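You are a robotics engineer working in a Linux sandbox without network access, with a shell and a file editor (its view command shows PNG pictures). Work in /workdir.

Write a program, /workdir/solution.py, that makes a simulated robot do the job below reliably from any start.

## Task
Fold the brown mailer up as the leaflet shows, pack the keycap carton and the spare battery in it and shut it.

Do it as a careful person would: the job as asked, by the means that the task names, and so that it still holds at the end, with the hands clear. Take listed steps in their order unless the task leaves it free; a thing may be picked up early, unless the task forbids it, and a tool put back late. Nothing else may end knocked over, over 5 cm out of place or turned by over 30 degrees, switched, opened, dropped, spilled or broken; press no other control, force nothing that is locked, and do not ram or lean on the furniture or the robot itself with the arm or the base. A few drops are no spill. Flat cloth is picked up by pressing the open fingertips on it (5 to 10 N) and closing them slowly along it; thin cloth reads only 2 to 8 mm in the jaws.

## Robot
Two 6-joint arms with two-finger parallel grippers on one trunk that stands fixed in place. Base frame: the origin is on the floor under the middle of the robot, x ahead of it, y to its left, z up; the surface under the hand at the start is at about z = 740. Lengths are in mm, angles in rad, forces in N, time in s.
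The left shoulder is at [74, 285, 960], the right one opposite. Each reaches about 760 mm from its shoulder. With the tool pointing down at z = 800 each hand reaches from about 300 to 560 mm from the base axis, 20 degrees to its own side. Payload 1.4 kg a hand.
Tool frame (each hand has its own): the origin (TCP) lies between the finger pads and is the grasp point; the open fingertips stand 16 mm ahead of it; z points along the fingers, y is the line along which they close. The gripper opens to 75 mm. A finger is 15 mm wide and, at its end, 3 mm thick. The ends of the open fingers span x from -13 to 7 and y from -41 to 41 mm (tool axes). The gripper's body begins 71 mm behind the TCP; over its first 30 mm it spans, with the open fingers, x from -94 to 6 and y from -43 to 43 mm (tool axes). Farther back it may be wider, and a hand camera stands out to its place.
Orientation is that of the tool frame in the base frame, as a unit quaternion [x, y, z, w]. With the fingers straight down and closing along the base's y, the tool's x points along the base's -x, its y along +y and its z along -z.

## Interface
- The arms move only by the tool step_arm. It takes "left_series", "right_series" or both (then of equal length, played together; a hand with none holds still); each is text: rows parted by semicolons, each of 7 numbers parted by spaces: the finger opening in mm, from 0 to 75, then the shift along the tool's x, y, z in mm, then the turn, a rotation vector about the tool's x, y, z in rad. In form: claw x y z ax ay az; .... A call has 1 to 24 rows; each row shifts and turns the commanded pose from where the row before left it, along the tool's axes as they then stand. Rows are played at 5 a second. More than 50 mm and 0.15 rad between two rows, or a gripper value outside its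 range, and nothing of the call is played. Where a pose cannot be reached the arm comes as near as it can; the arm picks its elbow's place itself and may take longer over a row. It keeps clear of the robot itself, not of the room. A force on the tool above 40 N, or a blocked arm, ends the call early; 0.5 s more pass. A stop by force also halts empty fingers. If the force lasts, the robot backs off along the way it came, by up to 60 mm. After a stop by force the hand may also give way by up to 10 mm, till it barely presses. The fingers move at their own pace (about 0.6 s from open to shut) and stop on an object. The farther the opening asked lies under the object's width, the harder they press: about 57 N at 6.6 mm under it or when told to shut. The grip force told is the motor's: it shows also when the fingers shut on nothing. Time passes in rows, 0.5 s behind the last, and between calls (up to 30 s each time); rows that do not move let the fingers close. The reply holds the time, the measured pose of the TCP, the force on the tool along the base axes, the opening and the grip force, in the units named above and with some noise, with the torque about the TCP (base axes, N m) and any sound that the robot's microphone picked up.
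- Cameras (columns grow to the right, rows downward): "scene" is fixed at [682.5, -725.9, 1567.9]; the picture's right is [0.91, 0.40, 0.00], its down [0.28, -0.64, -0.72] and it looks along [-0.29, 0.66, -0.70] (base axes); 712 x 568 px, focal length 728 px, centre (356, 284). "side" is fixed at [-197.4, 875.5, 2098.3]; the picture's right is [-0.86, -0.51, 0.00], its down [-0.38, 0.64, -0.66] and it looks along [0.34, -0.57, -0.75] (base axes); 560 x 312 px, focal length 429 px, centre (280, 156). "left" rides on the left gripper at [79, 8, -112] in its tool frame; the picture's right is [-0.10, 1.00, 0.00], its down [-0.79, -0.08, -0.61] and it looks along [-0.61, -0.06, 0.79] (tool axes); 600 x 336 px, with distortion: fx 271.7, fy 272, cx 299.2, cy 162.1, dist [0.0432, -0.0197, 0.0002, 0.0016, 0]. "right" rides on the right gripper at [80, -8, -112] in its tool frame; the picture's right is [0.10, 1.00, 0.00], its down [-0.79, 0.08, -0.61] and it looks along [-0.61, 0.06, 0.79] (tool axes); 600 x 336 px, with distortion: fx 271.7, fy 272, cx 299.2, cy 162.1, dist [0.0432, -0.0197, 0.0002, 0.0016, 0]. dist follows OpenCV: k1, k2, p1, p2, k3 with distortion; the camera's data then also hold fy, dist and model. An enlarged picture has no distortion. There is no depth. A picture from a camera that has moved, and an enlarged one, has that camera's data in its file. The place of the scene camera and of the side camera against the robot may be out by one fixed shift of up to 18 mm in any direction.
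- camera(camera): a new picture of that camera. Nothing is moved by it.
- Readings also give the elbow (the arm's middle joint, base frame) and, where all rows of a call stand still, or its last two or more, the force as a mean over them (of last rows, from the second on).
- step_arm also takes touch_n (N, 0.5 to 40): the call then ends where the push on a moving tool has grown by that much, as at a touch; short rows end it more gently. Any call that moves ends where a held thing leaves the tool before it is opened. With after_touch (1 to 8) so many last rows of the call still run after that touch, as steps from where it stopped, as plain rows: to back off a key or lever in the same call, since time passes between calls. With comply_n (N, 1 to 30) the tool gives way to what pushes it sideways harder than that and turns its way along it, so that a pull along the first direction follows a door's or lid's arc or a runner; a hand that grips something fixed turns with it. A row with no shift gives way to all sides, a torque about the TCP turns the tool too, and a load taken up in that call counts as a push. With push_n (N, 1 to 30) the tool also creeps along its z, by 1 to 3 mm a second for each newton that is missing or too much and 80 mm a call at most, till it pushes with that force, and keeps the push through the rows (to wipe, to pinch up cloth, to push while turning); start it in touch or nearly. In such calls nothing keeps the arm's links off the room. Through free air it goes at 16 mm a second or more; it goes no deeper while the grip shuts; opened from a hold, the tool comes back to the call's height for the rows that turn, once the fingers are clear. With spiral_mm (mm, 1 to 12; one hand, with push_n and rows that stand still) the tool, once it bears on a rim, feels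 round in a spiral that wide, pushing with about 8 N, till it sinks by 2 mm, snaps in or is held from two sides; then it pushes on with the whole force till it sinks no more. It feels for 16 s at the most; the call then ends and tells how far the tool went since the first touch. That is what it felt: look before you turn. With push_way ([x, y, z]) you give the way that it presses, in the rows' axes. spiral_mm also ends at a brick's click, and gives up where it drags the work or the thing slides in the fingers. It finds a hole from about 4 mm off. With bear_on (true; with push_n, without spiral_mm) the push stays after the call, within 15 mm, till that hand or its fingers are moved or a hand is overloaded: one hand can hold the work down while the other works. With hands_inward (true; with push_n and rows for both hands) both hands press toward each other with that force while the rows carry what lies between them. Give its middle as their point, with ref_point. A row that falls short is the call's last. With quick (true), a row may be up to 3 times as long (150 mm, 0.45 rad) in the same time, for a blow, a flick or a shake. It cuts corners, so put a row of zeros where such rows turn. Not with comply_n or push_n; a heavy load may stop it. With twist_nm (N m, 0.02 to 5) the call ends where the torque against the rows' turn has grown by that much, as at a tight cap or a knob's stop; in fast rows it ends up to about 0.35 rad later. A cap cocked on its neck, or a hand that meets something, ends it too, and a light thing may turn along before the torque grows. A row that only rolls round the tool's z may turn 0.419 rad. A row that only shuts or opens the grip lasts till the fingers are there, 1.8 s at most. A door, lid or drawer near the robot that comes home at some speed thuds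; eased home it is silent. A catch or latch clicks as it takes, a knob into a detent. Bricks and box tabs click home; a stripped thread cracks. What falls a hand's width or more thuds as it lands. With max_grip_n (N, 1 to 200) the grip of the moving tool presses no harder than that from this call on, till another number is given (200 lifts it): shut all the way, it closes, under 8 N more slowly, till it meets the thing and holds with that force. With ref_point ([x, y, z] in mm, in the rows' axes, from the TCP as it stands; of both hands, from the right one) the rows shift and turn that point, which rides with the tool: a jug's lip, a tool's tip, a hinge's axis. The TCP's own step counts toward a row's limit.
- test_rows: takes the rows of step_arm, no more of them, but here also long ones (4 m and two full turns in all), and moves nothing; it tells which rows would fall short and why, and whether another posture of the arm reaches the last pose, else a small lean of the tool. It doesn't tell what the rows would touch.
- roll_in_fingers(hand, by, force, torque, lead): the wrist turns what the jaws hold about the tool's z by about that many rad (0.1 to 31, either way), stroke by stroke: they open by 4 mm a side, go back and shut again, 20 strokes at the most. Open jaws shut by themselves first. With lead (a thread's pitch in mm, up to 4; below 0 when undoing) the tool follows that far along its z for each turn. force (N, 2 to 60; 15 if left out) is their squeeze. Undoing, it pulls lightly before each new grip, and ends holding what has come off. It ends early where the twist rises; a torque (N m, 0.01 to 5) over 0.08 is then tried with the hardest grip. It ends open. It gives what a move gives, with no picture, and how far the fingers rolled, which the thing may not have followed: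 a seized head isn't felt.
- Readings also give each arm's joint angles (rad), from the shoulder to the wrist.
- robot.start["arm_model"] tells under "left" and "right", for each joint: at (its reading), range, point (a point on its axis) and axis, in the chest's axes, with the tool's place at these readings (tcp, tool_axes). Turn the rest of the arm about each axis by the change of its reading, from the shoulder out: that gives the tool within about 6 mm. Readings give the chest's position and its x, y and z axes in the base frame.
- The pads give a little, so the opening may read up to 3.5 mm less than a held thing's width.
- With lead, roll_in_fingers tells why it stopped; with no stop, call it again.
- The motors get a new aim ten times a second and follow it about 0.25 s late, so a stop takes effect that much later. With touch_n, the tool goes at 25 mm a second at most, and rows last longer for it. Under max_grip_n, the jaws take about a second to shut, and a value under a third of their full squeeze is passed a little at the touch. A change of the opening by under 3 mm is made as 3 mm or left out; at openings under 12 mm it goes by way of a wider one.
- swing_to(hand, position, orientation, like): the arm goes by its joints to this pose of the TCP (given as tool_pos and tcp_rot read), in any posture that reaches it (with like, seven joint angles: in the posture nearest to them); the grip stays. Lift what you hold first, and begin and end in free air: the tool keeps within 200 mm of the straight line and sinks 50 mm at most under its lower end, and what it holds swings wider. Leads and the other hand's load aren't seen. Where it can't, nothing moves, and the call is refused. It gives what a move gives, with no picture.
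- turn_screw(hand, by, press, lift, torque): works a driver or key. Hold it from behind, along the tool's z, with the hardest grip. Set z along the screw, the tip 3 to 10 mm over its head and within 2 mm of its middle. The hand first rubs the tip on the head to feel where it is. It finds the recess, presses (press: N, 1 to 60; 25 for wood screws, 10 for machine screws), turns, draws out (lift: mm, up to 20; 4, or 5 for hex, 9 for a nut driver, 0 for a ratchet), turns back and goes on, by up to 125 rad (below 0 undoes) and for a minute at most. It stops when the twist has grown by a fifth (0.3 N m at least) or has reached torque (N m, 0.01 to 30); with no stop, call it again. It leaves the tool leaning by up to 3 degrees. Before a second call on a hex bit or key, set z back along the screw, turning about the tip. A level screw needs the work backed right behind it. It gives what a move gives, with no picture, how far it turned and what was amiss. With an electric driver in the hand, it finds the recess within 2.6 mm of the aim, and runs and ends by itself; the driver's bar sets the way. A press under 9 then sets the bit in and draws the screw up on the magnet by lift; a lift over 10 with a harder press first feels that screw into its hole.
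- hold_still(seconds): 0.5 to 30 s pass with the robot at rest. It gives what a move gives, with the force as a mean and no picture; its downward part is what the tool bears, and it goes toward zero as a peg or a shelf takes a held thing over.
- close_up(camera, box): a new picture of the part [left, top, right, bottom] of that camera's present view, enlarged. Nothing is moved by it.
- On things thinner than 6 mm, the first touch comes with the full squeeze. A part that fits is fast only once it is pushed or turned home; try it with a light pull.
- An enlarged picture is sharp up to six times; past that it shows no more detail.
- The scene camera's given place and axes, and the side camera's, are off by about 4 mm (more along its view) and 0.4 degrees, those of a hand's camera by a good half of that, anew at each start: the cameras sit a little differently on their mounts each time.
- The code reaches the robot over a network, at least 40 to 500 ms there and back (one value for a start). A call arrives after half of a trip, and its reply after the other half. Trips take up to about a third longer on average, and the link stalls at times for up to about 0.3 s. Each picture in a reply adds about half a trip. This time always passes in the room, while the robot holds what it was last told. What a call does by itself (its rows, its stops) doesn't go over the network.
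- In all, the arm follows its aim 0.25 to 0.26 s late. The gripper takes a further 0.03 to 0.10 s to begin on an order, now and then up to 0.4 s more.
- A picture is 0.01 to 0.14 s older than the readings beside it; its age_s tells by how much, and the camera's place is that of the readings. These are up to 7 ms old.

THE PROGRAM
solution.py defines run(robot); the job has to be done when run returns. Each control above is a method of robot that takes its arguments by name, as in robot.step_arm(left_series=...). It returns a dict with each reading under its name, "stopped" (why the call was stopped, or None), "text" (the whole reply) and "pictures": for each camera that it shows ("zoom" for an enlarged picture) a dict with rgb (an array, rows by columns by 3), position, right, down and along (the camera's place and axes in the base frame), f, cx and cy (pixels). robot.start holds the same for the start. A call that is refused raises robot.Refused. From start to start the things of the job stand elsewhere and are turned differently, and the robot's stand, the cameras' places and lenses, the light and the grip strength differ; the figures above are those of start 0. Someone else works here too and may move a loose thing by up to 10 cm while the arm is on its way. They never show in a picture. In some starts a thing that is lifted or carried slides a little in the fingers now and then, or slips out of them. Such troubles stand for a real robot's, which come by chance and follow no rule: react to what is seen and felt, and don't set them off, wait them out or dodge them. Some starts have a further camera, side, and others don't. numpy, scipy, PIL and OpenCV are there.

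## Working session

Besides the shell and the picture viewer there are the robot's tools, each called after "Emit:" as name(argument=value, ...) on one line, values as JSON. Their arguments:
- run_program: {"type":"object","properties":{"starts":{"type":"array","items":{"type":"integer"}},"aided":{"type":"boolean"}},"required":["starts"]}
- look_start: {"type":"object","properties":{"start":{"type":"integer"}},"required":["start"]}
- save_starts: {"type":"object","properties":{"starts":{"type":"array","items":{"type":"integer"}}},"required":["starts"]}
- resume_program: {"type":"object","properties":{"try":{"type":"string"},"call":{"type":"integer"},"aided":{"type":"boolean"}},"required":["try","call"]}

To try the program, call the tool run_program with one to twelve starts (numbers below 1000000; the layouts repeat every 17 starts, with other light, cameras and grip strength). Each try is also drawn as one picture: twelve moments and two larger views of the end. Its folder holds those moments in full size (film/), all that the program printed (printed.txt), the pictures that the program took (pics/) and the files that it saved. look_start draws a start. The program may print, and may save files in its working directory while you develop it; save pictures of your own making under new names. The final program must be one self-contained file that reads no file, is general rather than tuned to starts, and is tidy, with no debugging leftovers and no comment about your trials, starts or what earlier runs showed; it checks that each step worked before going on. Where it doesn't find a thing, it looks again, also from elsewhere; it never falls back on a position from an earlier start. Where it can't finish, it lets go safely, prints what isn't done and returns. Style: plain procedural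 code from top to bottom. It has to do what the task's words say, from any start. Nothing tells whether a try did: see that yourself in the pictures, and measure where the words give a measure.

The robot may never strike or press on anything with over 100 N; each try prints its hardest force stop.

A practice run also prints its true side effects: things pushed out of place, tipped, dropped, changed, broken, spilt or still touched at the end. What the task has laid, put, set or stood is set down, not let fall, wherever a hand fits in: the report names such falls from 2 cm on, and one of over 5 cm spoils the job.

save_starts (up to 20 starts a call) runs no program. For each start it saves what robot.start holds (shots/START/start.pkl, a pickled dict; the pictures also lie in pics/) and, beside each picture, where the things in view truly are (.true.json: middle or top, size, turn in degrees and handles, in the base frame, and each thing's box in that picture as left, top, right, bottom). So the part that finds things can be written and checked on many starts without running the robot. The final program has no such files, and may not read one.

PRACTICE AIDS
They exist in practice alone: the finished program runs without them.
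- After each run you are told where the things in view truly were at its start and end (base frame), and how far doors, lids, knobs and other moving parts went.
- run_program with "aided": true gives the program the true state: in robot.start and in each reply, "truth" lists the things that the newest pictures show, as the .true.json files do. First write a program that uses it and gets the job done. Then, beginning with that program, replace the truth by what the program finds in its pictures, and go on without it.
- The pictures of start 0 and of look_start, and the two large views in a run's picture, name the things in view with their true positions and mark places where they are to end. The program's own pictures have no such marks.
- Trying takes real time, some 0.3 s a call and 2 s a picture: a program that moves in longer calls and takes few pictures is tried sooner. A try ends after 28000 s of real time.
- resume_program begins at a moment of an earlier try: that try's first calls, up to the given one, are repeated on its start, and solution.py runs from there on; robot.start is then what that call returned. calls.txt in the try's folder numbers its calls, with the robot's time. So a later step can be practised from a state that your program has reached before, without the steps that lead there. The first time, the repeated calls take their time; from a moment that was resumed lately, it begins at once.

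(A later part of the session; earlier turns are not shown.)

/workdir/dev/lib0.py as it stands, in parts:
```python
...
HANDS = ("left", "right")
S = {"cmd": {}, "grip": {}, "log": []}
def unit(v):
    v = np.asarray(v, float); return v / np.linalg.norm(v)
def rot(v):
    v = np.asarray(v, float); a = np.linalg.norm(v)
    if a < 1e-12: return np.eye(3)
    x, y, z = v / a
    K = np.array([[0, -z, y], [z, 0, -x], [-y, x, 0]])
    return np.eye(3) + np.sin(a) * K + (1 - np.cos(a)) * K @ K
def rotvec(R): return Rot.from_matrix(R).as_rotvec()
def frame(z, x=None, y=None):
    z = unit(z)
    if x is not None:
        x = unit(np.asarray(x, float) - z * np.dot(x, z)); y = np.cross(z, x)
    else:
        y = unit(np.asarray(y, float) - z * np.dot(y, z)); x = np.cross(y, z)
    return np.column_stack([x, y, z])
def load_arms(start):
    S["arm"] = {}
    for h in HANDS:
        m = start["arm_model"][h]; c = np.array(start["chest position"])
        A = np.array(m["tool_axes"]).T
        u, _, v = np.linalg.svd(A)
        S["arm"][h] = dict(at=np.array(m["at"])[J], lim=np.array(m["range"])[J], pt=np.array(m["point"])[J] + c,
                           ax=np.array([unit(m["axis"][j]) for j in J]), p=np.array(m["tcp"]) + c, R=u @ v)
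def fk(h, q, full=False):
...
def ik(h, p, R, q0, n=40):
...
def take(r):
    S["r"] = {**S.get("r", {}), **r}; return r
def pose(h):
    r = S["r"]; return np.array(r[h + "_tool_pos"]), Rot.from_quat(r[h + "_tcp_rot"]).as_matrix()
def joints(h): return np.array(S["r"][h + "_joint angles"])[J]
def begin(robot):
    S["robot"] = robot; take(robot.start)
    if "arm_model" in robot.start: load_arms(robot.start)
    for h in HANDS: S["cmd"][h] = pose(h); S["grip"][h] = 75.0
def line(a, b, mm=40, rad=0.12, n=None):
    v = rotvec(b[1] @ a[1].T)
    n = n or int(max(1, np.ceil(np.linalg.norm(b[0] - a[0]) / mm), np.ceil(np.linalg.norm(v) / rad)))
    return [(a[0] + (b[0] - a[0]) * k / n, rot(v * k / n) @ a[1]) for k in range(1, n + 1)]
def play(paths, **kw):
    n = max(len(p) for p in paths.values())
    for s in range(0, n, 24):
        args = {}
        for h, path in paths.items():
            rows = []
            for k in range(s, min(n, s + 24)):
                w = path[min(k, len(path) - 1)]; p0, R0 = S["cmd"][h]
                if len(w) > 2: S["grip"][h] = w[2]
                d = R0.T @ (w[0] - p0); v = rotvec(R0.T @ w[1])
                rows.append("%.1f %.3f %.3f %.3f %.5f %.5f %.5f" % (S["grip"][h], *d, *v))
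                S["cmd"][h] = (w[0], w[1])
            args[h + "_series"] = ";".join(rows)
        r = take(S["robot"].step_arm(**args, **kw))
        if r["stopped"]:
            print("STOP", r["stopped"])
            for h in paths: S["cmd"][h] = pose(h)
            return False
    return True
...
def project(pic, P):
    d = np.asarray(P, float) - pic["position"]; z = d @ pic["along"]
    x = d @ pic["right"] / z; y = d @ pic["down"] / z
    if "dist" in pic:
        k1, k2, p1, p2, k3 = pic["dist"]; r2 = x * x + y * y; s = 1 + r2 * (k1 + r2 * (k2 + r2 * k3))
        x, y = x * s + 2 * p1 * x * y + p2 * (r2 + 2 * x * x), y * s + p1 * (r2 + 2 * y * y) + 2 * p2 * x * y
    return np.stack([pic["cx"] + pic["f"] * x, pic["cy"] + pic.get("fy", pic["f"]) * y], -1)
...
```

View /workdir/pics/top.png

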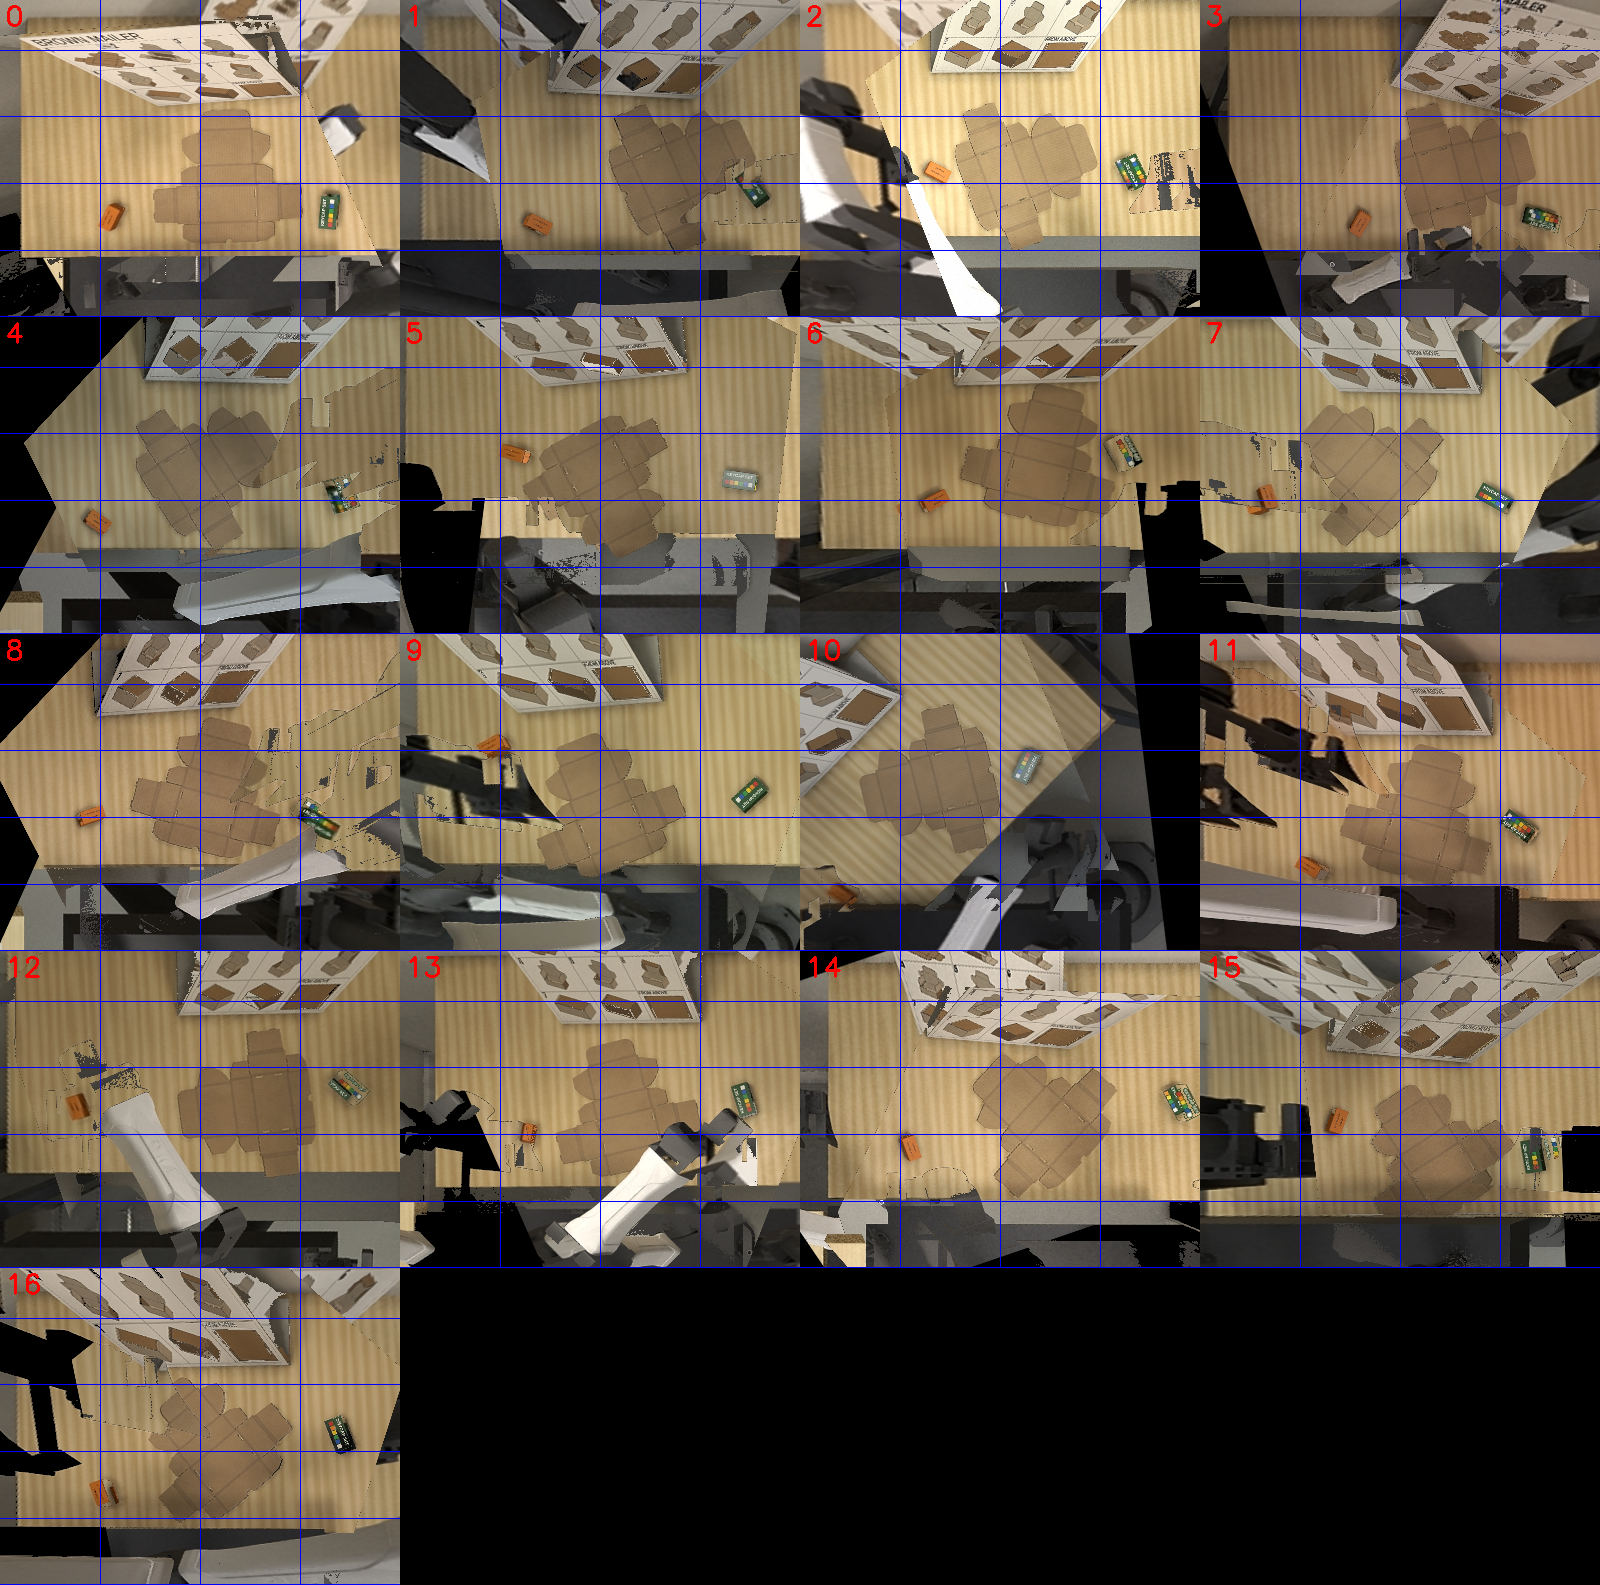

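```bash
cd /workdir; cat > dev/lib1.py <<'E'
LAG = np.radians([0.3, 0.67, 0.6, 0.4, 0.43, 0.36])
TIP = np.array([0., 0, 16])
def begin1(robot):
    begin(robot)
    S["q"] = {h: ik(h, *pose(h), joints(h))[0] for h in HANDS}
    S["s"] = {h: np.zeros(6) for h in HANDS}
    S["film"] = []
def jrows(h, qs, gs=None, comp=True):
    """joint waypoints -> compensated pose rows"""
    out = []; lim = S["arm"][h]["lim"]; q0 = S["q"][h]
    for k, q in enumerate(qs):
        d = q - q0; q0 = q
        S["s"][h] = np.clip(S["s"][h] + d / 0.002, -1, 1)
        qc = np.clip(q + LAG * S["s"][h] * comp, lim[:, 0] + .01, lim[:, 1] - .01)
        out.append(fk(h, qc) + ((gs[k],) if gs is not None and gs[k] is not None else ()))
    S["q"][h] = q0
    return out
def solve(h, path, q=None):
    q = S["q"][h] if q is None else q; qs = []
    for w in path:
        q, e = ik(h, w[0], w[1], q); qs.append(q)
        if e > 1: print("UNREACHABLE", h, w[0], round(e), np.round(q, 2).tolist())
    return qs
def run_q(Q, G={}, **kw):
    ok = play({h: jrows(h, Q[h], G.get(h)) for h in Q}, **kw)
    if "short" in S["r"]["text"] or "clear" in S["r"]["text"]: print([l for l in S["r"]["text"].split("\n") if "short" in l or "clear" in l])
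    if not ok:
        for h in Q: S["q"][h] = ik(h, *pose(h), joints(h))[0]; S["s"][h] *= 0
    return ok
def densify(h, way, mm, rad=0.1):
    out = []; a = fk(h, S["q"][h])
    for w in way:
        seg = line(a, w, mm, rad); out += [s + ((w[2],) if len(w) > 2 else (None,)) for s in seg]; a = w
    return out
def move(mm=30, opts={}, **ways):
    P = {h: densify(h, w, mm) for h, w in ways.items()}
    return run_q({h: solve(h, P[h]) for h in P}, {h: [w[2] for w in P[h]] for h in P}, **opts)
def jline(h, q1, q0=None):
    q0 = S["q"][h] if q0 is None else q0; n = 1
    while True:
        qs = [q0 + (q1 - q0) * k / n for k in range(n + 1)]; P = [fk(h, q) for q in qs]
        if all(np.linalg.norm(a[0] - b[0]) < 36 and np.linalg.norm(rotvec(a[1].T @ b[1])) < 0.11 for a, b in zip(P, P[1:])): return qs[1:]
        n += 1
def seed(h, p):
    b = S["arm"][h]["pt"][0]; a = np.arctan2(p[1] - b[1], p[0] - b[0]) * S["arm"][h]["ax"][0][2]
    return np.array([a, .8, 1.5, .7, 1.57, 0])
def jmove(**T):
    Q = {}
    for h, w in T.items():
        q, e = ik(h, w[0], w[1], seed(h, w[0]), 100)
        if e > 1: print("UNREACHABLE j", h, w[0], round(e), np.round(q, 2).tolist())
        if len(w) > 2: S["grip"][h] = w[2]
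        Q[h] = jline(h, q)
    return run_q(Q)
def set_box(c, yaw):
    S["bp"] = np.array([c[0], c[1], 740.]); S["bR"] = rot([0, 0, np.radians(yaw)])
def tip(p, R, g=None, at=TIP):
    Rw = S["bR"] @ R; w = (S["bp"] + S["bR"] @ np.asarray(p, float) - Rw @ at, Rw)
    return w if g is None else w + (g,)
def where(h, at=TIP):
    p, R = pose(h); return S["bR"].T @ (p + R @ at - S["bp"])
def force(h): return S["bR"].T @ np.array(S["r"].get(h + "_contact_force"))
SHORT = lambda n: "".join(w[0] for w in n.split()[2:]).upper()
def truth(tag, cams=("scene",), upd=False, zoom=True):
    T = {}
    for c in cams:
        if c == "scene" and zoom:
            pic = S["robot"].start["pictures"]["scene"] if "scene" in S["robot"].start.get("pictures", {}) else S["scene"]
            P = S["bp"] + S["bR"] @ [0, 30, 50]; u, v = project(pic, P); H, W = pic["rgb"].shape[:2]
            s = 190 * pic["f"] / np.dot(P - pic["position"], pic["along"]); w = s * W / H
            u = np.clip(u, w, W - w); v = np.clip(v, s, H - s)
            r = S["robot"].close_up(camera=c, box=[float(u - w), float(v - s), float(u + w), float(v + s)]); im = r["pictures"]["zoom"]
        else:
            r = S["robot"].camera(camera=c); im = r["pictures"][c]
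        take(r); S["film"].append((tag, c, im, r.get("truth"), {h: (joints(h), pose(h), S["r"][h + "_grip_width"]) for h in HANDS}))
        for t in r.get("truth", []): T[t["name"]] = t
    b = T.get("brown mailer"); s = ""
    if b:
        s = "box %s yaw %.0f tilt %.0f" % (S["bR"].T @ (np.array(b["centre"]) - S["bp"]), b["yaw"], b["tilt"])
        if upd: set_box(b["centre"], b["yaw"])
    print("[%s t=%.0f]" % (tag, S["r"]["t"]), s, " ".join("%s=%.0f" % (SHORT(n), t["now"]) for n, t in sorted(T.items()) if "now" in t and abs(t["now"]) > 1),
          "| L", where("left"), force("left"), "R", where("right"), force("right"))
    pickle.dump(S["film"], open("film.pkl", "wb"))
    return T
def tilt(R, toward, deg):
    """lean the hand's body toward a direction"""
    return rot(unit(np.cross([0, 0, 1], toward)) * np.radians(deg)) @ R
def down(xdir): return frame([0, 0, -1], xdir)
E
cat > dev/e3.py <<'E'
def run(robot):
    begin1(robot); set_box([357, -96], -88)
    RL = tilt(down([-1, -.5, 0]), [-1, 0, 0], 25)
    RR = tilt(down([1, 0, 0]), [0, -1, 0], 15)
    jmove(left=tip([-45, 10, 80], RL, 0), right=tip([40, -130, 80], RR, 0))
    move(left=[tip([-45, 10, 20], RL)], right=[tip([40, -130, 20], RR)])
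    move(left=[tip([-45, 10, -20], RL)], mm=8)
    move(right=[tip([40, -130, -3], RR)], mm=5)
    truth("down")
    move(right=[tip([40, -110, -3], RR)], mm=4)
    truth("push")
    move(right=[tip([40, -110, 15], RR)], mm=3)
    truth("rise", ("scene", "right"))
    def arc(a0, a1, r=52):
        return [tip([40, -54 - r * np.cos(a) - 6 * np.sin(a), 1.5 + r * np.sin(a) - 6 * np.cos(a)], RR) for a in np.radians(np.linspace(a0, a1, int(abs(a1 - a0) / 10) + 1))]
    move(right=arc(25, 45), mm=8); truth("45")
    move(right=arc(45, 10), mm=8); truth("back")
    move(right=arc(10, 90), mm=8); truth("90")
    move(right=arc(90, 30), mm=8); truth("back")
    move(right=arc(30, 120), mm=8); truth("120")
    move(right=arc(120, 50), mm=8); truth("back")
    robot.hold_still(seconds=20); truth("wait")
E
cat > dev/show.py <<'E'
import pickle,cv2,numpy as np,sys,glob
d=sorted(glob.glob('/workdir/runs/*'))[-1] if len(sys.argv)<2 or sys.argv[1]=='-' else glob.glob('/workdir/runs/%03d_*'%int(sys.argv[1]))[0]
F=pickle.load(open(d+'/film.pkl','rb'))
sel=[F[i] for i in eval(sys.argv[2])] if len(sys.argv)>2 else F
n=len(sel); cols=1 if n==1 else 2 if n<=4 else 3 if n<=9 else 4; W=min(712,1500//cols); H=int(W*.8)
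ims=[]
for f in sel:
    im=f[2]['rgb'][:,:,::-1]; s=min(W/im.shape[1],H/im.shape[0]); im=cv2.resize(im,None,fx=s,fy=s,interpolation=cv2.INTER_AREA)
    c=np.zeros((H,W,3),'u1'); c[:im.shape[0],:im.shape[1]]=im[:H,:W]; cv2.putText(c,f[0],(5,20),0,.6,(0,255,0),2); ims.append(c)
while len(ims)%cols: ims.append(ims[0]*0)
cv2.imwrite('/workdir/pics/v.png',np.vstack([np.hstack(ims[i:i+cols]) for i in range(0,len(ims),cols)]))
print(d,len(F))
E
cat dev/lib0.py dev/lib1.py dev/e3.py > solution.py
```

```text
(no output)
```

Emit:
run_program(starts=[0], aided=true)

```text
start 0: the program ran to its end; ended at 54 s after 24 calls; force stops 0; side effects: spares box is still touched; picture: runs/007_start0/film.png
truly, at the start (base frame, mm): brown mailer middle [357.0, -96.0, 741.0], turned -88.0 degrees; keycap carton middle [335.0, -398.0, 748.0], turned -5.0 degrees; brown mailer inside top [361.0, -96.0, 743.0], turned -88.0 degrees; spare battery middle [322.0, 237.0, 749.0], turned -27.0 degrees; brown mailer left front ear middle [271.0, 10.0, 741.0], turned to -0.0 degrees (shut 90.0, open 0.0); brown mailer left outer wall middle [354.0, 23.0, 741.0], turned to -0.0 degrees (shut 90.0, open 0.0); brown mailer left wall top middle [353.0, 56.0, 741.0], turned to 0.0 degrees (shut 90.0, open 0.0); brown mailer left inner wall middle [352.0, 90.0, 741.0], turned to 0.0 degrees (shut 90.0, open 0.0); brown mailer front wall middle [273.0, -99.0, 741.0], turned to 0.0 degrees (shut 90.0, open 0.0); brown mailer left back ear middle [437.0, 15.0, 741.0], turned to 0.0 degrees (shut 90.0, open 0.0); brown mailer back wall middle [442.0, -94.0, 741.0], turned to -0.0 degrees (shut 90.0, open 0.0); brown mailer right front ear middle [277.0, -207.0,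 741.0], turned to -0.0 degrees (shut 90.0, open 0.0); brown mailer left lid wing middle [522.0, 8.0, 741.0], turned to 0.0 degrees (shut 90.0, open 0.0); brown mailer right outer wall middle [360.0, -215.0, 741.0], turned to -0.0 degrees (shut 90.0, open 0.0); brown mailer lid middle [524.0, -92.0, 741.0], turned to -0.0 degrees (shut 90.0, open 0.0); brown mailer right back ear middle [443.0, -203.0, 741.0], turned to 0.0 degrees (shut 90.0, open 0.0)
truly, at the end (base frame, mm): brown mailer middle [357.0, -97.0, 741.0], turned -88.0 degrees; keycap carton middle [335.0, -398.0, 748.0], turned -5.0 degrees; brown mailer inside top [361.0, -97.0, 743.0], turned -88.0 degrees; spare battery middle [322.0, 237.0, 749.0], turned -27.0 degrees; brown mailer left outer wall middle [354.0, 22.0, 741.0], turned to 0.0 degrees (shut 90.0, open 0.0); brown mailer back wall middle [442.0, -95.0, 741.0], turned to 0.0 degrees (shut 90.0, open 0.0); brown mailer left back ear middle [438.0, 14.0, 742.0], turned to 0.0 degrees (shut 90.0, open 0.0); brown mailer left wall top middle [353.0, 55.0, 742.0], turned to -0.0 degrees (shut 90.0, open 0.0); brown mailer front wall middle [273.0, -100.0, 741.0], turned to 0.0 degrees (shut 90.0, open 0.0); brown mailer left front ear middle [271.0, 9.0, 742.0], turned to 0.0 degrees (shut 90.0, open 0.0); brown mailer right front ear middle [277.0, -208.0, 742.0], turned to -0.0 degrees (shut 90.0, open 0.0); brown mailer left inner wall middle [352.0, 89.0, 742.0], turned to -0.0 degrees (shut 90.0, open 0.0); brown mailer right outer wall middle [361.0, -216.0, 741.0], turned to 0.0 degrees (shut 90.0, open 0.0); brown mailer left lid wing middle [522.0, 7.0, 741.0], turned to 0.0 degrees (shut 90.0, open 0.0); brown mailer lid middle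 [525.0, -93.0, 742.0], turned to -0.0 degrees (shut 90.0, open 0.0); brown mailer right wall top middle [362.0, -250.0, 742.0], turned to -0.0 degrees (shut 90.0, open 0.0)
truly, parts that move: brown mailer left front ear turns from 90 (shut) to 0 (open) degrees: -0 at the start, -0 to -0 on the way, 0 at the end; brown mailer left outer wall turns from 90 (shut) to 0 (open) degrees: -0 at the start, -0 to -0 on the way, 0 at the end; brown mailer left wall top turns from 90 (shut) to 0 (open) degrees: 0 at the start, 0 to 0 on the way, -0 at the end; brown mailer left inner wall turns from 90 (shut) to 0 (open) degrees: 0 at the start, 0 to 0 on the way, -0 at the end; brown mailer front wall turns from 90 (shut) to 0 (open) degrees: 0 at the start, 0 to 0 on the way, 0 at the end; brown mailer left back ear turns from 90 (shut) to 0 (open) degrees: 0 at the start, 0 to 0 on the way, 0 at the end; brown mailer back wall turns from 90 (shut) to 0 (open) degrees: -0 at the start, -0 to -0 on the way, 0 at the end; brown mailer right front ear turns from 90 (shut) to 0 (open) degrees: -0 at the start, -0 to -0 on the way, -0 at the end
["right hand out of reach, approached as far as the arm can: row 18 (row 18: the arm would meet the robot's body; short by 5.0 mm and 0.017 rad)"]
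["right hand out of reach, approached as far as the arm can: row 2 (row 2: the arm would meet the robot's body; short by 27.0 mm and 0.0 rad)"]
["right hand out of reach, approached as far as the arm can: row 1 (row 1: the arm would meet the robot's body; short by 5.0 mm and 0.0 rad)"]
[down t=8] box [0. 0. 1.] yaw -88 tilt 0  | L [-45.6   9.2   4.9] [-4.2 -3.3 13.5] R [  42.6 -129.    48. ] [ 0.5 -0.3  0.8]
[push t=10] box [0. 0. 1.] yaw -88 tilt 0  | L [-45.4   9.1   4.9] [-4.8 -2.2 13.7] R [  43.  -106.5   47.4] [ 2.2 -3.1  0.7]
[rise t=12] box [0. 0. 1.] yaw -88 tilt 0  | L [-45.4   9.    4.9] [-4.  -3.8 15. ] R [  40.  -104.9   66.6] [ 0.4 -0.5 -1.5]
[45 t=14] box [ 1. -0.  1.] yaw -88 tilt 0  | L [-45.2   9.    5. ] [-5.  -3.  13.7] R [ 40.1 -90.   84.8] [-0.5 -0.3 -0.9]
[back t=16] box [ 1. -0.  1.] yaw -88 tilt 0  | L [-45.1   8.9   5. ] [-4.  -2.5 13.6] R [  43.5 -104.1   55.2] [-0.2  1.1  1.6]
[90 t=21] box [ 1. -0.  1.] yaw -88 tilt 0  | L [-45.    8.9   5. ] [-3.8 -3.5 13.4] R [ 43.3 -56.2 104.2] [ 1.8 -2.5  0. ]
[back t=24] box [ 1. -0.  1.] yaw -88 tilt 0  | L [-44.6   8.9   4.8] [-5.1 -2.2 13.7] R [ 42.9 -99.6  73.7] [0.4 0.1 1.1]
[120 t=29] box [ 1. -0.  1.] yaw -88 tilt 0  | L [-44.4   8.9   4.9] [-4.4 -2.6 13.5] R [ 42.1 -34.7 101.2] [ 3.4 -4.6 -0.1]
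[back t=32] box [ 1. -0.  1.] yaw -88 tilt 0  | L [-44.3   8.9   4.9] [-4.9 -1.7 14.4] R [ 44.1 -88.4  86.9] [-0.5  1.1  1.8]
[wait t=32] box [ 1. -0.  1.] yaw -88 tilt 0  | L [-44.3   8.9   4.9] [-4.9 -1.7 14.4] R [ 44.1 -88.4  86.9] [-0.5  1.1  1.8]
```

```bash
cd /workdir; python3 dev/show.py
```

```text
/workdir/runs/007_start0 11
```

View /workdir/pics/v.png

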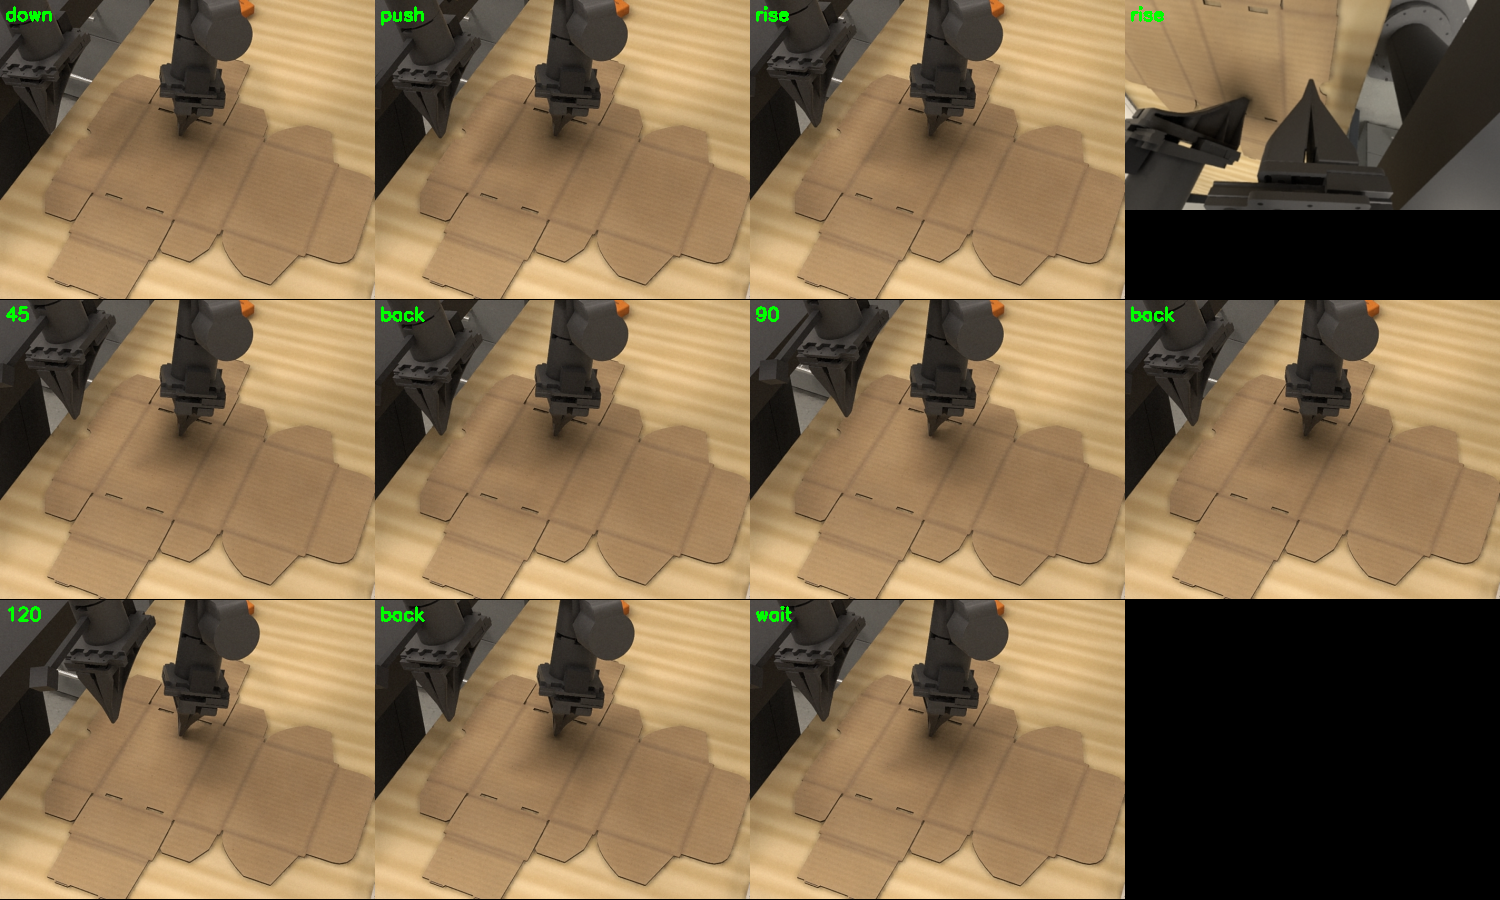

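```bash
cd /workdir; python3 - <<'E'
s=open('dev/lib1.py').read()
s=s.replace('''    if "short" in S["r"]["text"] or "clear" in S["r"]["text"]: print([l for l in S["r"]["text"].split("\\n") if "short" in l or "clear" in l])
''','')
open('dev/lib1.py','w').write(s)
s=open('dev/lib0.py').read()
s=s.replace('''        if r["stopped"]:
            print("STOP", r["stopped"])''','''        if r["stopped"] or "out of reach" in r["text"]:
            print("STOP", r["stopped"], [l for l in r["text"].split("\\n") if "out of reach" in l])''')
open('dev/lib0.py','w').write(s)
E
sed -i 's/set_box(\[357, -96\], -88)/set_box([442, -81], -104)/' dev/e3.py; cat dev/lib0.py dev/lib1.py dev/e3.py > solution.py
```

```text
(no output)
```

Emit:
run_program(starts=[6], aided=true)

```text
start 6: the program ran to its end; ended at 48 s after 24 calls; force stops 0; side effects: spares box is still touched; picture: runs/008_start6/film.png
truly, at the start (base frame, mm): brown mailer middle [442.0, -81.0, 741.0], turned -104.0 degrees; keycap carton middle [518.0, -314.0, 748.0], turned -151.0 degrees; brown mailer inside top [446.0, -82.0, 743.0], turned -104.0 degrees; spare battery middle [382.0, 221.0, 749.0], turned -62.0 degrees; brown mailer left front ear middle [388.0, 45.0, 741.0], turned to -0.0 degrees (shut 90.0, open 0.0); brown mailer front wall middle [360.0, -60.0, 741.0], turned to 0.0 degrees (shut 90.0, open 0.0); brown mailer left outer wall middle [471.0, 35.0, 741.0], turned to -0.0 degrees (shut 90.0, open 0.0); brown mailer left wall top middle [479.0, 68.0, 741.0], turned to 0.0 degrees (shut 90.0, open 0.0); brown mailer left inner wall middle [487.0, 100.0, 741.0], turned to 0.0 degrees (shut 90.0, open 0.0); brown mailer right front ear middle [335.0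, -166.0, 741.0], turned to -0.0 degrees (shut 90.0, open 0.0); brown mailer left back ear middle [549.0, 5.0, 741.0], turned to 0.0 degrees (shut 90.0, open 0.0); brown mailer right outer wall middle [413.0, -196.0, 741.0], turned to -0.0 degrees (shut 90.0, open 0.0); brown mailer back wall middle [524.0, -101.0, 741.0], turned to -0.0 degrees (shut 90.0, open 0.0); brown mailer right wall top middle [405.0, -229.0, 741.0], turned to 0.0 degrees (shut 90.0, open 0.0); brown mailer right inner wall middle [397.0, -261.0, 741.0], turned to 0.0 degrees (shut 90.0, open 0.0); brown mailer right back ear middle [496.0, -206.0, 741.0], turned to 0.0 degrees (shut 90.0, open 0.0)
truly, at the end (base frame, mm): brown mailer middle [442.0, -81.0, 741.0], turned -104.0 degrees; keycap carton middle [518.0, -314.0, 748.0], turned -151.0 degrees; brown mailer inside top [446.0, -82.0, 743.0], turned -104.0 degrees; spare battery middle [382.0, 221.0, 749.0], turned -62.0 degrees; brown mailer left outer wall middle [471.0, 34.0, 741.0], turned to 0.0 degrees (shut 90.0, open 0.0); brown mailer front wall middle [361.0, -61.0, 742.0], turned to 0.0 degrees (shut 90.0, open 0.0); brown mailer left back ear middle [549.0, 4.0, 742.0], turned to 0.0 degrees (shut 90.0, open 0.0); brown mailer left wall top middle [479.0, 67.0, 742.0], turned to -0.0 degrees (shut 90.0, open 0.0); brown mailer back wall middle [524.0, -102.0, 741.0], turned to 0.0 degrees (shut 90.0, open 0.0); brown mailer right front ear middle [335.0, -166.0, 742.0], turned to -0.0 degrees (shut 90.0, open 0.0); brown mailer left front ear middle [388.0, 45.0, 742.0], turned to 0.0 degrees (shut 90.0, open 0.0); brown mailer left inner wall middle [487.0, 100.0, 742.0], turned to -0.0 degrees (shut 90.0, open 0.0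); brown mailer right outer wall middle [413.0, -196.0, 741.0], turned to 0.0 degrees (shut 90.0, open 0.0); brown mailer right wall top middle [405.0, -229.0, 742.0], turned to -0.0 degrees (shut 90.0, open 0.0); brown mailer left lid wing middle [629.0, -25.0, 741.0], turned to 0.0 degrees (shut 90.0, open 0.0); brown mailer lid middle [605.0, -122.0, 742.0], turned to -0.0 degrees (shut 90.0, open 0.0)
truly, parts that move: brown mailer left front ear turns from 90 (shut) to 0 (open) degrees: -0 at the start, -0 to -0 on the way, 0 at the end; brown mailer front wall turns from 90 (shut) to 0 (open) degrees: 0 at the start, 0 to 0 on the way, 0 at the end; brown mailer left outer wall turns from 90 (shut) to 0 (open) degrees: -0 at the start, -0 to -0 on the way, 0 at the end; brown mailer left wall top turns from 90 (shut) to 0 (open) degrees: 0 at the start, 0 to 0 on the way, -0 at the end; brown mailer left inner wall turns from 90 (shut) to 0 (open) degrees: 0 at the start, 0 to 0 on the way, -0 at the end; brown mailer right front ear turns from 90 (shut) to 0 (open) degrees: -0 at the start, -0 to -0 on the way, -0 at the end; brown mailer left back ear turns from 90 (shut) to 0 (open) degrees: 0 at the start, 0 to 0 on the way, 0 at the end; brown mailer right outer wall turns from 90 (shut) to 0 (open) degrees: -0 at the start, -0 to -0 on the way, 0 at the end
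[down t=8] box [0. 0. 1.] yaw -104 tilt 0  | L [-43.7   9.5   9.6] [ 0.9  5.7 12.3] R [  41.1 -133.6   -1.9] [ 0.3 -0.9  3.6]
[push t=10] box [0. 0. 1.] yaw -104 tilt 0  | L [-43.7   9.5   9.5] [-0.3  4.1 12.3] R [  39.4 -122.3   -2.1] [ 2.1 -4.9  4.8]
[rise t=12] box [0. 0. 1.] yaw -104 tilt 0  | L [-43.6   9.5   9.6] [-0.3  4.2 11.5] R [  38.5 -111.2   14.3] [ 0.1 -0.6 -2.3]
[45 t=13] box [0. 0. 1.] yaw -104 tilt 0  | L [-43.6   9.4   9.6] [ 0.5  3.8 11.1] R [ 38.4 -96.2  31.7] [-1.1  0.  -2.5]
[back t=16] box [0. 0. 1.] yaw -104 tilt 0  | L [-43.5   9.4   9.6] [-0.1  3.4 12.4] R [  42.2 -109.     3.6] [0.  0.6 0.9]
[90 t=20] box [0. 0. 1.] yaw -104 tilt 0  | L [-43.5   9.4   9.6] [-0.4  3.4 11.3] R [ 39.1 -59.1  54. ] [ 2.4 -2.8  0.9]
[back t=23] box [0. 0. 1.] yaw -104 tilt 0  | L [-43.5   9.4   9.6] [-0.1  3.2 10. ] R [  41.  -102.8   21.8] [-0.5  0.4  1.2]
STOP None ['right hand out of reach, approached as far as the arm can: row 14 (row 14: the arm would meet the other arm; short by 3.0 mm and 0.0 rad)']
[120 t=26] box [0. 0. 1.] yaw -104 tilt 0  | L [-43.3   9.4   9.6] [ 0.3  3.5 12.2] R [ 39.5 -58.   54.2] [ 2.2 -1.9 -0.5]
STOP None ['right hand out of reach, approached as far as the arm can: row 1 (row 1: the arm would meet the other arm; short by 9.0 mm and 0.0 rad)']
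[back t=27] box [0. 0. 1.] yaw -104 tilt 0  | L [-43.3   9.4   9.6] [-0.2  3.7 10.4] R [ 39.5 -58.   54.3] [ 2.8 -2.3  0.4]
[wait t=27] box [0. 0. 1.] yaw -104 tilt 0  | L [-43.3   9.4   9.6] [-0.2  3.7 10.4] R [ 39.5 -58.   54.3] [ 2.8 -2.3  0.4]
```

```bash
cd /workdir; python3 dev/show.py - "[0,2,4,6,7,8]"
```

```text
/workdir/runs/008_start6 11
```

View /workdir/pics/v.png

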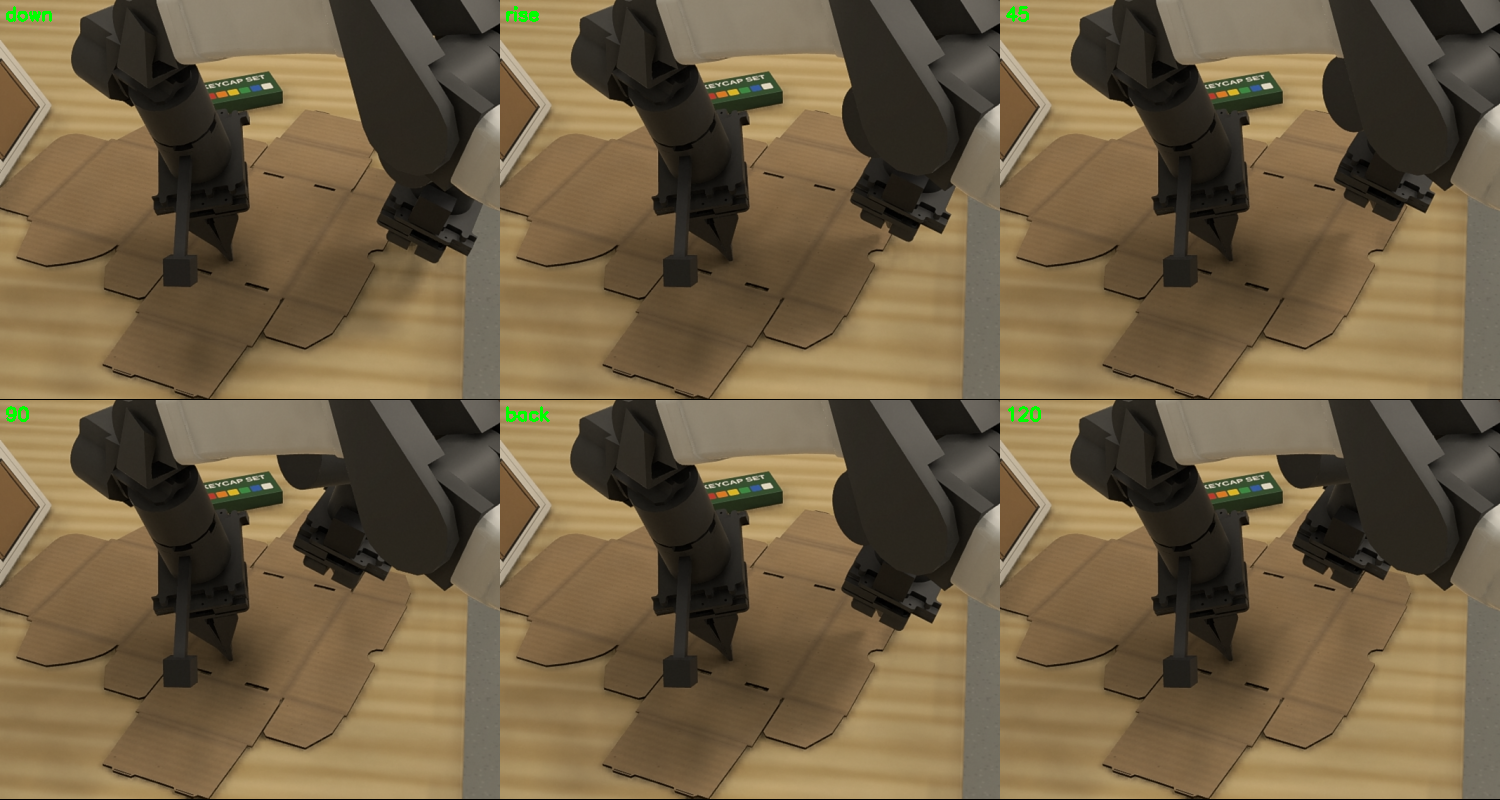

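```bash
cd /workdir; cat > dev/vis0.py <<'E'
import cv2
from scipy.ndimage import map_coordinates
HALF = [(0,-103.6),(5.5,-105),(9.3,-109),(10.8,-114.7),(86,-114.7),(86,-112.9),(109.8,-111.4),(135,-97),(135,-60.4),(131.8,-57),(131.8,-55.4),
        (150.3,-55.4),(150.5,-51.6),(215.3,-48.4),(215.3,-38),(218,-36),(218,-21),(215.3,-19),(215.3,19),(218,21),(218,36),(215.3,38),(215.3,48.4),(150.5,51.6),(150.3,55.4),
        (131.8,55.4),(131.8,57),(135,60.4),(135,97),(109.8,111.4),(86,112.9),(86,116),(78,116),(78,118),(86,119.5),(94,123.5),(102,130),(110,138.5),(120,150.5),(129,162.3),(129,195.2),(78.2,213.3),(77.8,220.3),
        (73,220.3),(73,252),(71.3,261),(66.5,268.5),(59,273.5),(50,275.3),(0,275.3)]
OUT = np.array(HALF + [(-x, y) for x, y in HALF[-2:0:-1]], float)
def outline_samples(step=5):
    P, N = [], []
    for a, b in zip(OUT, np.roll(OUT, -1, 0)):
        L = np.linalg.norm(b - a)
        if L < 6: continue
        n = max(1, int(L / step)); t = (b - a) / L
        for k in range(n): P.append([*(a + (b - a) * (k + .5) / n), 3]); N.append([t[1], -t[0], 0])
    return np.array(P), np.array(N)
def lookup(img, uv):
    sh = uv.shape[:-1]; m = uv.reshape(1, -1, 2).astype("f4")
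    if m.shape[1] > 30000: 
        k = (-m.shape[1]) % 1000; m = np.concatenate([m, m[:, :k]], 1).reshape(-1, 1000, 2)
    o = cv2.remap(img, m[..., 0] - .5, m[..., 1] - .5, cv2.INTER_LINEAR, borderMode=cv2.BORDER_REPLICATE)
    return o.reshape(-1, *img.shape[2:])[:int(np.prod(sh))].reshape(*sh, *img.shape[2:])
E
cat > dev/a3.py <<'E'
exec(open('dev/lib0.py').read()); exec(open('dev/vis0.py').read())
from scipy.optimize import least_squares
s=pickle.load(open('shots/0/start.pkl','rb')); load_arms(s)
C=pickle.load(open('runs/006_start0/cal.pkl','rb'))
bp=np.array([357.2,-96.3,740]); bR=rot([0,0,np.radians(-88.3)])
P,N=outline_samples(); Pw=P@bR.T+bp; Nw=N@bR.T
def moved(pic,x,c):
    R=rot(x[3:]); o=dict(pic); o['position']=c+R@(pic['position']-c)+x[:3]
    for k in ('right','down','along'): o[k]=R@pic[k]
    return o
ims=[];res=[]
for h,qc,q,(p,R),pic in C:
    lg=np.log(pic['rgb'].astype('f4')+8); g=cv2.GaussianBlur(lg,(0,0),.8)
    feat=np.dstack([g.mean(2),4*(g[...,0]-g[...,1]),4*(g[...,1]-g[...,2])]).astype('f4')
    hand=cv2.morphologyEx((pic['rgb'].max(2)<85).astype('u1'),cv2.MORPH_OPEN,np.ones((7,7))); hand=cv2.dilate(hand,np.ones((9,9))).astype('f4')
    x=np.zeros(6); c=p+R[:,2]*16
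    for rng_ in (22,16,10,6,4,3,3):
        pc=moved(pic,x,c); uv=project(pc,Pw); T=np.cross([0,0,1],Nw); t=project(pc,Pw+T)-uv; t/=np.linalg.norm(t,axis=1)[:,None]
        n=np.c_[t[:,1],-t[:,0]]; n*=np.sign(((project(pc,Pw+Nw)-uv)*n).sum(1))[:,None]
        d=Pw-pc['position']; cosang=(d@pc['along'])/np.linalg.norm(d,axis=1)
        ok=(cosang>.55)&(uv[:,0]>4)&(uv[:,0]<596)&(uv[:,1]>4)&(uv[:,1]<332)
        o=np.arange(-rng_-2,rng_+2.1,.5); pts=uv[:,None]+o[None,:,None]*n[:,None]
        pr=sum(lookup(feat,pts+k*t[:,None]) for k in (-2,0,2))/3; hm=lookup(hand,pts)
        dd=pr[:,4:]-pr[:,:-4]; oo=o[2:-2]
        sc=np.maximum(-dd[...,0],0)*1.0*((Nw*d).sum(1)<0)[:,None]+np.maximum(-dd[...,1],0)+np.maximum(dd[...,0],0)*.5*((Nw*d).sum(1)>=0)[:,None]
        sc=sc*(hm[:,2:-2]<.1); k=sc.argmax(1); ok&=(sc.max(1)>.1)&(hm[:,len(o)//2]<.1)
        tgt=uv+oo[k][:,None]*n
        f=lambda x: np.r_[((project(moved(pic,x,c),Pw[ok])-tgt[ok])*n[ok]).sum(1),x[:3]/10,x[3:]/.1]
        r=least_squares(f,x,loss='cauchy',f_scale=max(.7,rng_/5),x_scale=[1,1,1,.005,.005,.005]); x=r.x
    print(h,ok.sum(),'%.2f'%np.median(abs(r.fun)),'tip err',x[:3],'rot',np.degrees(x[3:]),'rot tool',np.degrees(R.T@x[3:]),'q',np.round(np.degrees(q)))
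    res.append((h,qc,q,p,R,x,np.median(abs(r.fun))))
    im=pic['rgb'][:,:,::-1].copy()
    for u in project(moved(pic,x,c),Pw[cosang>.5]): cv2.circle(im,(int(u[0]),int(u[1])),1,(0,0,255),-1)
    for u in project(pic,Pw[cosang>.5]): cv2.circle(im,(int(u[0]),int(u[1])),1,(255,0,0),-1)
    ims.append(im)
pickle.dump(res,open('dev/cal0.pkl','wb'))
cv2.imwrite('pics/c.png',np.vstack([np.hstack([ims[r*3+c] for c in range(3)]) for r in (0,1,5)]))
E
python3 dev/a3.py
```

```text
left 117 0.10 tip err [ 0.6 -2.6  1.8] rot [ 0.4 -2.5  1.3] rot tool [-2.4 -1.4 -0.8] q [44. 38. 84. 45. 91. -2.]
left 101 0.04 tip err [ 0.3 -3.9 -2.1] rot [ 1.1 -2.2  1.1] rot tool [-1.6 -2.1  0.3] q [43. 43. 86. 29. 62. 34.]
left 96 0.05 tip err [-2.9 -1.6 -6.3] rot [ 1.1 -2.7  0.9] rot tool [-1.3 -2.7  0.6] q [30. 55. 56. 63. 52. 27.]
left 65 0.29 tip err [  3.8 -16.2   2.1] rot [1.  0.9 2.5] rot tool [-0.6  1.5 -2.3] q [ 54.  34.  96.  23.  87. -19.]
left 57 0.50 tip err [  8.6 -11.6   3.5] rot [5.  5.  1.4] rot tool [-5.   2.9 -4.3] q [33. 63. 48. 63. 62. 43.]
left 134 0.04 tip err [ 0.7 -0.7  0.7] rot [ 1.1 -1.8  1.5] rot tool [-2.  -1.7  0. ] q [ 33.  30. 109.  15.  58.  16.]
left 85 0.66 tip err [ 15.4  10.2 -21.2] rot [-5.8 -1.7 -2.2] rot tool [6.3 0.6 1.4] q [ 32.  30. 109.   3.  64.  49.]
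left 62 0.04 tip err [ 3.7 -0.7 -4.9] rot [ 1.  -2.8  0.6] rot tool [ 0.5 -3.  -0.4] q [44. 60. 50. 75. 74. 69.]
left 91 0.50 tip err [ 2.  -3.1  6.2] rot [0.9 1.4 1.3] rot tool [-1.   1.2 -1.4] q [44. 38. 93. 29. 87. 36.]
left 100 0.56 tip err [  9.5  -6.2 -19.7] rot [-3.8 -0.8 -1.5] rot tool [ 2.  -3.   2.2] q [ 36.  59.  51.  58.  63. -19.]
left 90 0.53 tip err [ 6.2 -2.5  1.7] rot [1.5 2.  1.4] rot tool [-1.4  0.5 -2.4] q [ 34.  31. 105.  25.  59.  51.]
left 96 0.43 tip err [ 1.7 -5.4 -3. ] rot [ 1.8 -2.3  1.3] rot tool [-2.7 -1.5 -0.8] q [41. 51. 60. 67. 61. 11.]
right 89 0.14 tip err [ 0.7  1.4 -1.6] rot [-0.2 -1.1 -1.7] rot tool [-0.1 -1.5  1.4] q [13. 50. 65. 78. 72.  4.]
right 92 0.47 tip err [ 6.5 -6.3 -4.5] rot [ 1.9  2.3 -0.5] rot tool [-2.7 -0.3  1.3] q [ 20.  21. 113.  44.  59. -28.]
right 96 0.32 tip err [ 0.4  0.1 -0.6] rot [ 0.4 -0.5 -1.5] rot tool [-0.  -0.8  1.4] q [ 27.  25. 116.  32.  84.   6.]
right 103 0.02 tip err [ 1.2  2.8 -0.7] rot [ 0.  -0.8 -1.3] rot tool [-0.1 -1.1  1. ] q [ 14.  26. 106.  52.  72.  11.]
right 115 0.50 tip err [18.7 -8.9 -7.5] rot [3.9 3.2 3.3] rot tool [-5.7 -1.7 -0.8] q [ 31.   7. 129.  21.  82. -25.]
right 136 0.10 tip err [-0.3  1.7 -1.2] rot [-0.1 -0.6 -1.4] rot tool [ 0.8 -0.6  1.1] q [ 13.  44.  74.  77.  71. -60.]
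right 67 0.40 tip err [ 7.4  8.5 -7.9] rot [ 1.3  2.1 -0. ] rot tool [-2.4 -0.3  0.6] q [ 37.  25. 117.  24.  90. -31.]
right 101 0.56 tip err [ 18.1 -15.7 -14.8] rot [6.6 1.  5.1] rot tool [-7.8  2.5 -1.6] q [  8.  21. 128.   8.  59.  10.]
right 61 0.16 tip err [  8.8  17.1 -23.3] rot [ 2.   1.1 -0.9] rot tool [-2.1  0.8  0.9] q [ 8. 45. 74. 70. 61.  9.]
right 79 0.05 tip err [ 3.3  0.4 -1.8] rot [ 0.1 -0.6 -1.5] rot tool [-0.5 -1.1  1. ] q [10. 38. 95. 59. 66. 12.]
right 75 0.60 tip err [ 0.1 10.6  5.4] rot [-3.5  4.2 -3.4] rot tool [2.  5.4 2.9] q [29. 40. 90. 42. 94.  5.]
right 103 0.57 tip err [ 22.2   9.1 -23.4] rot [4.8 2.3 2.7] rot tool [-5.9  0.9 -0.2] q [  7.  22. 107.  31.  71. -10.]
```

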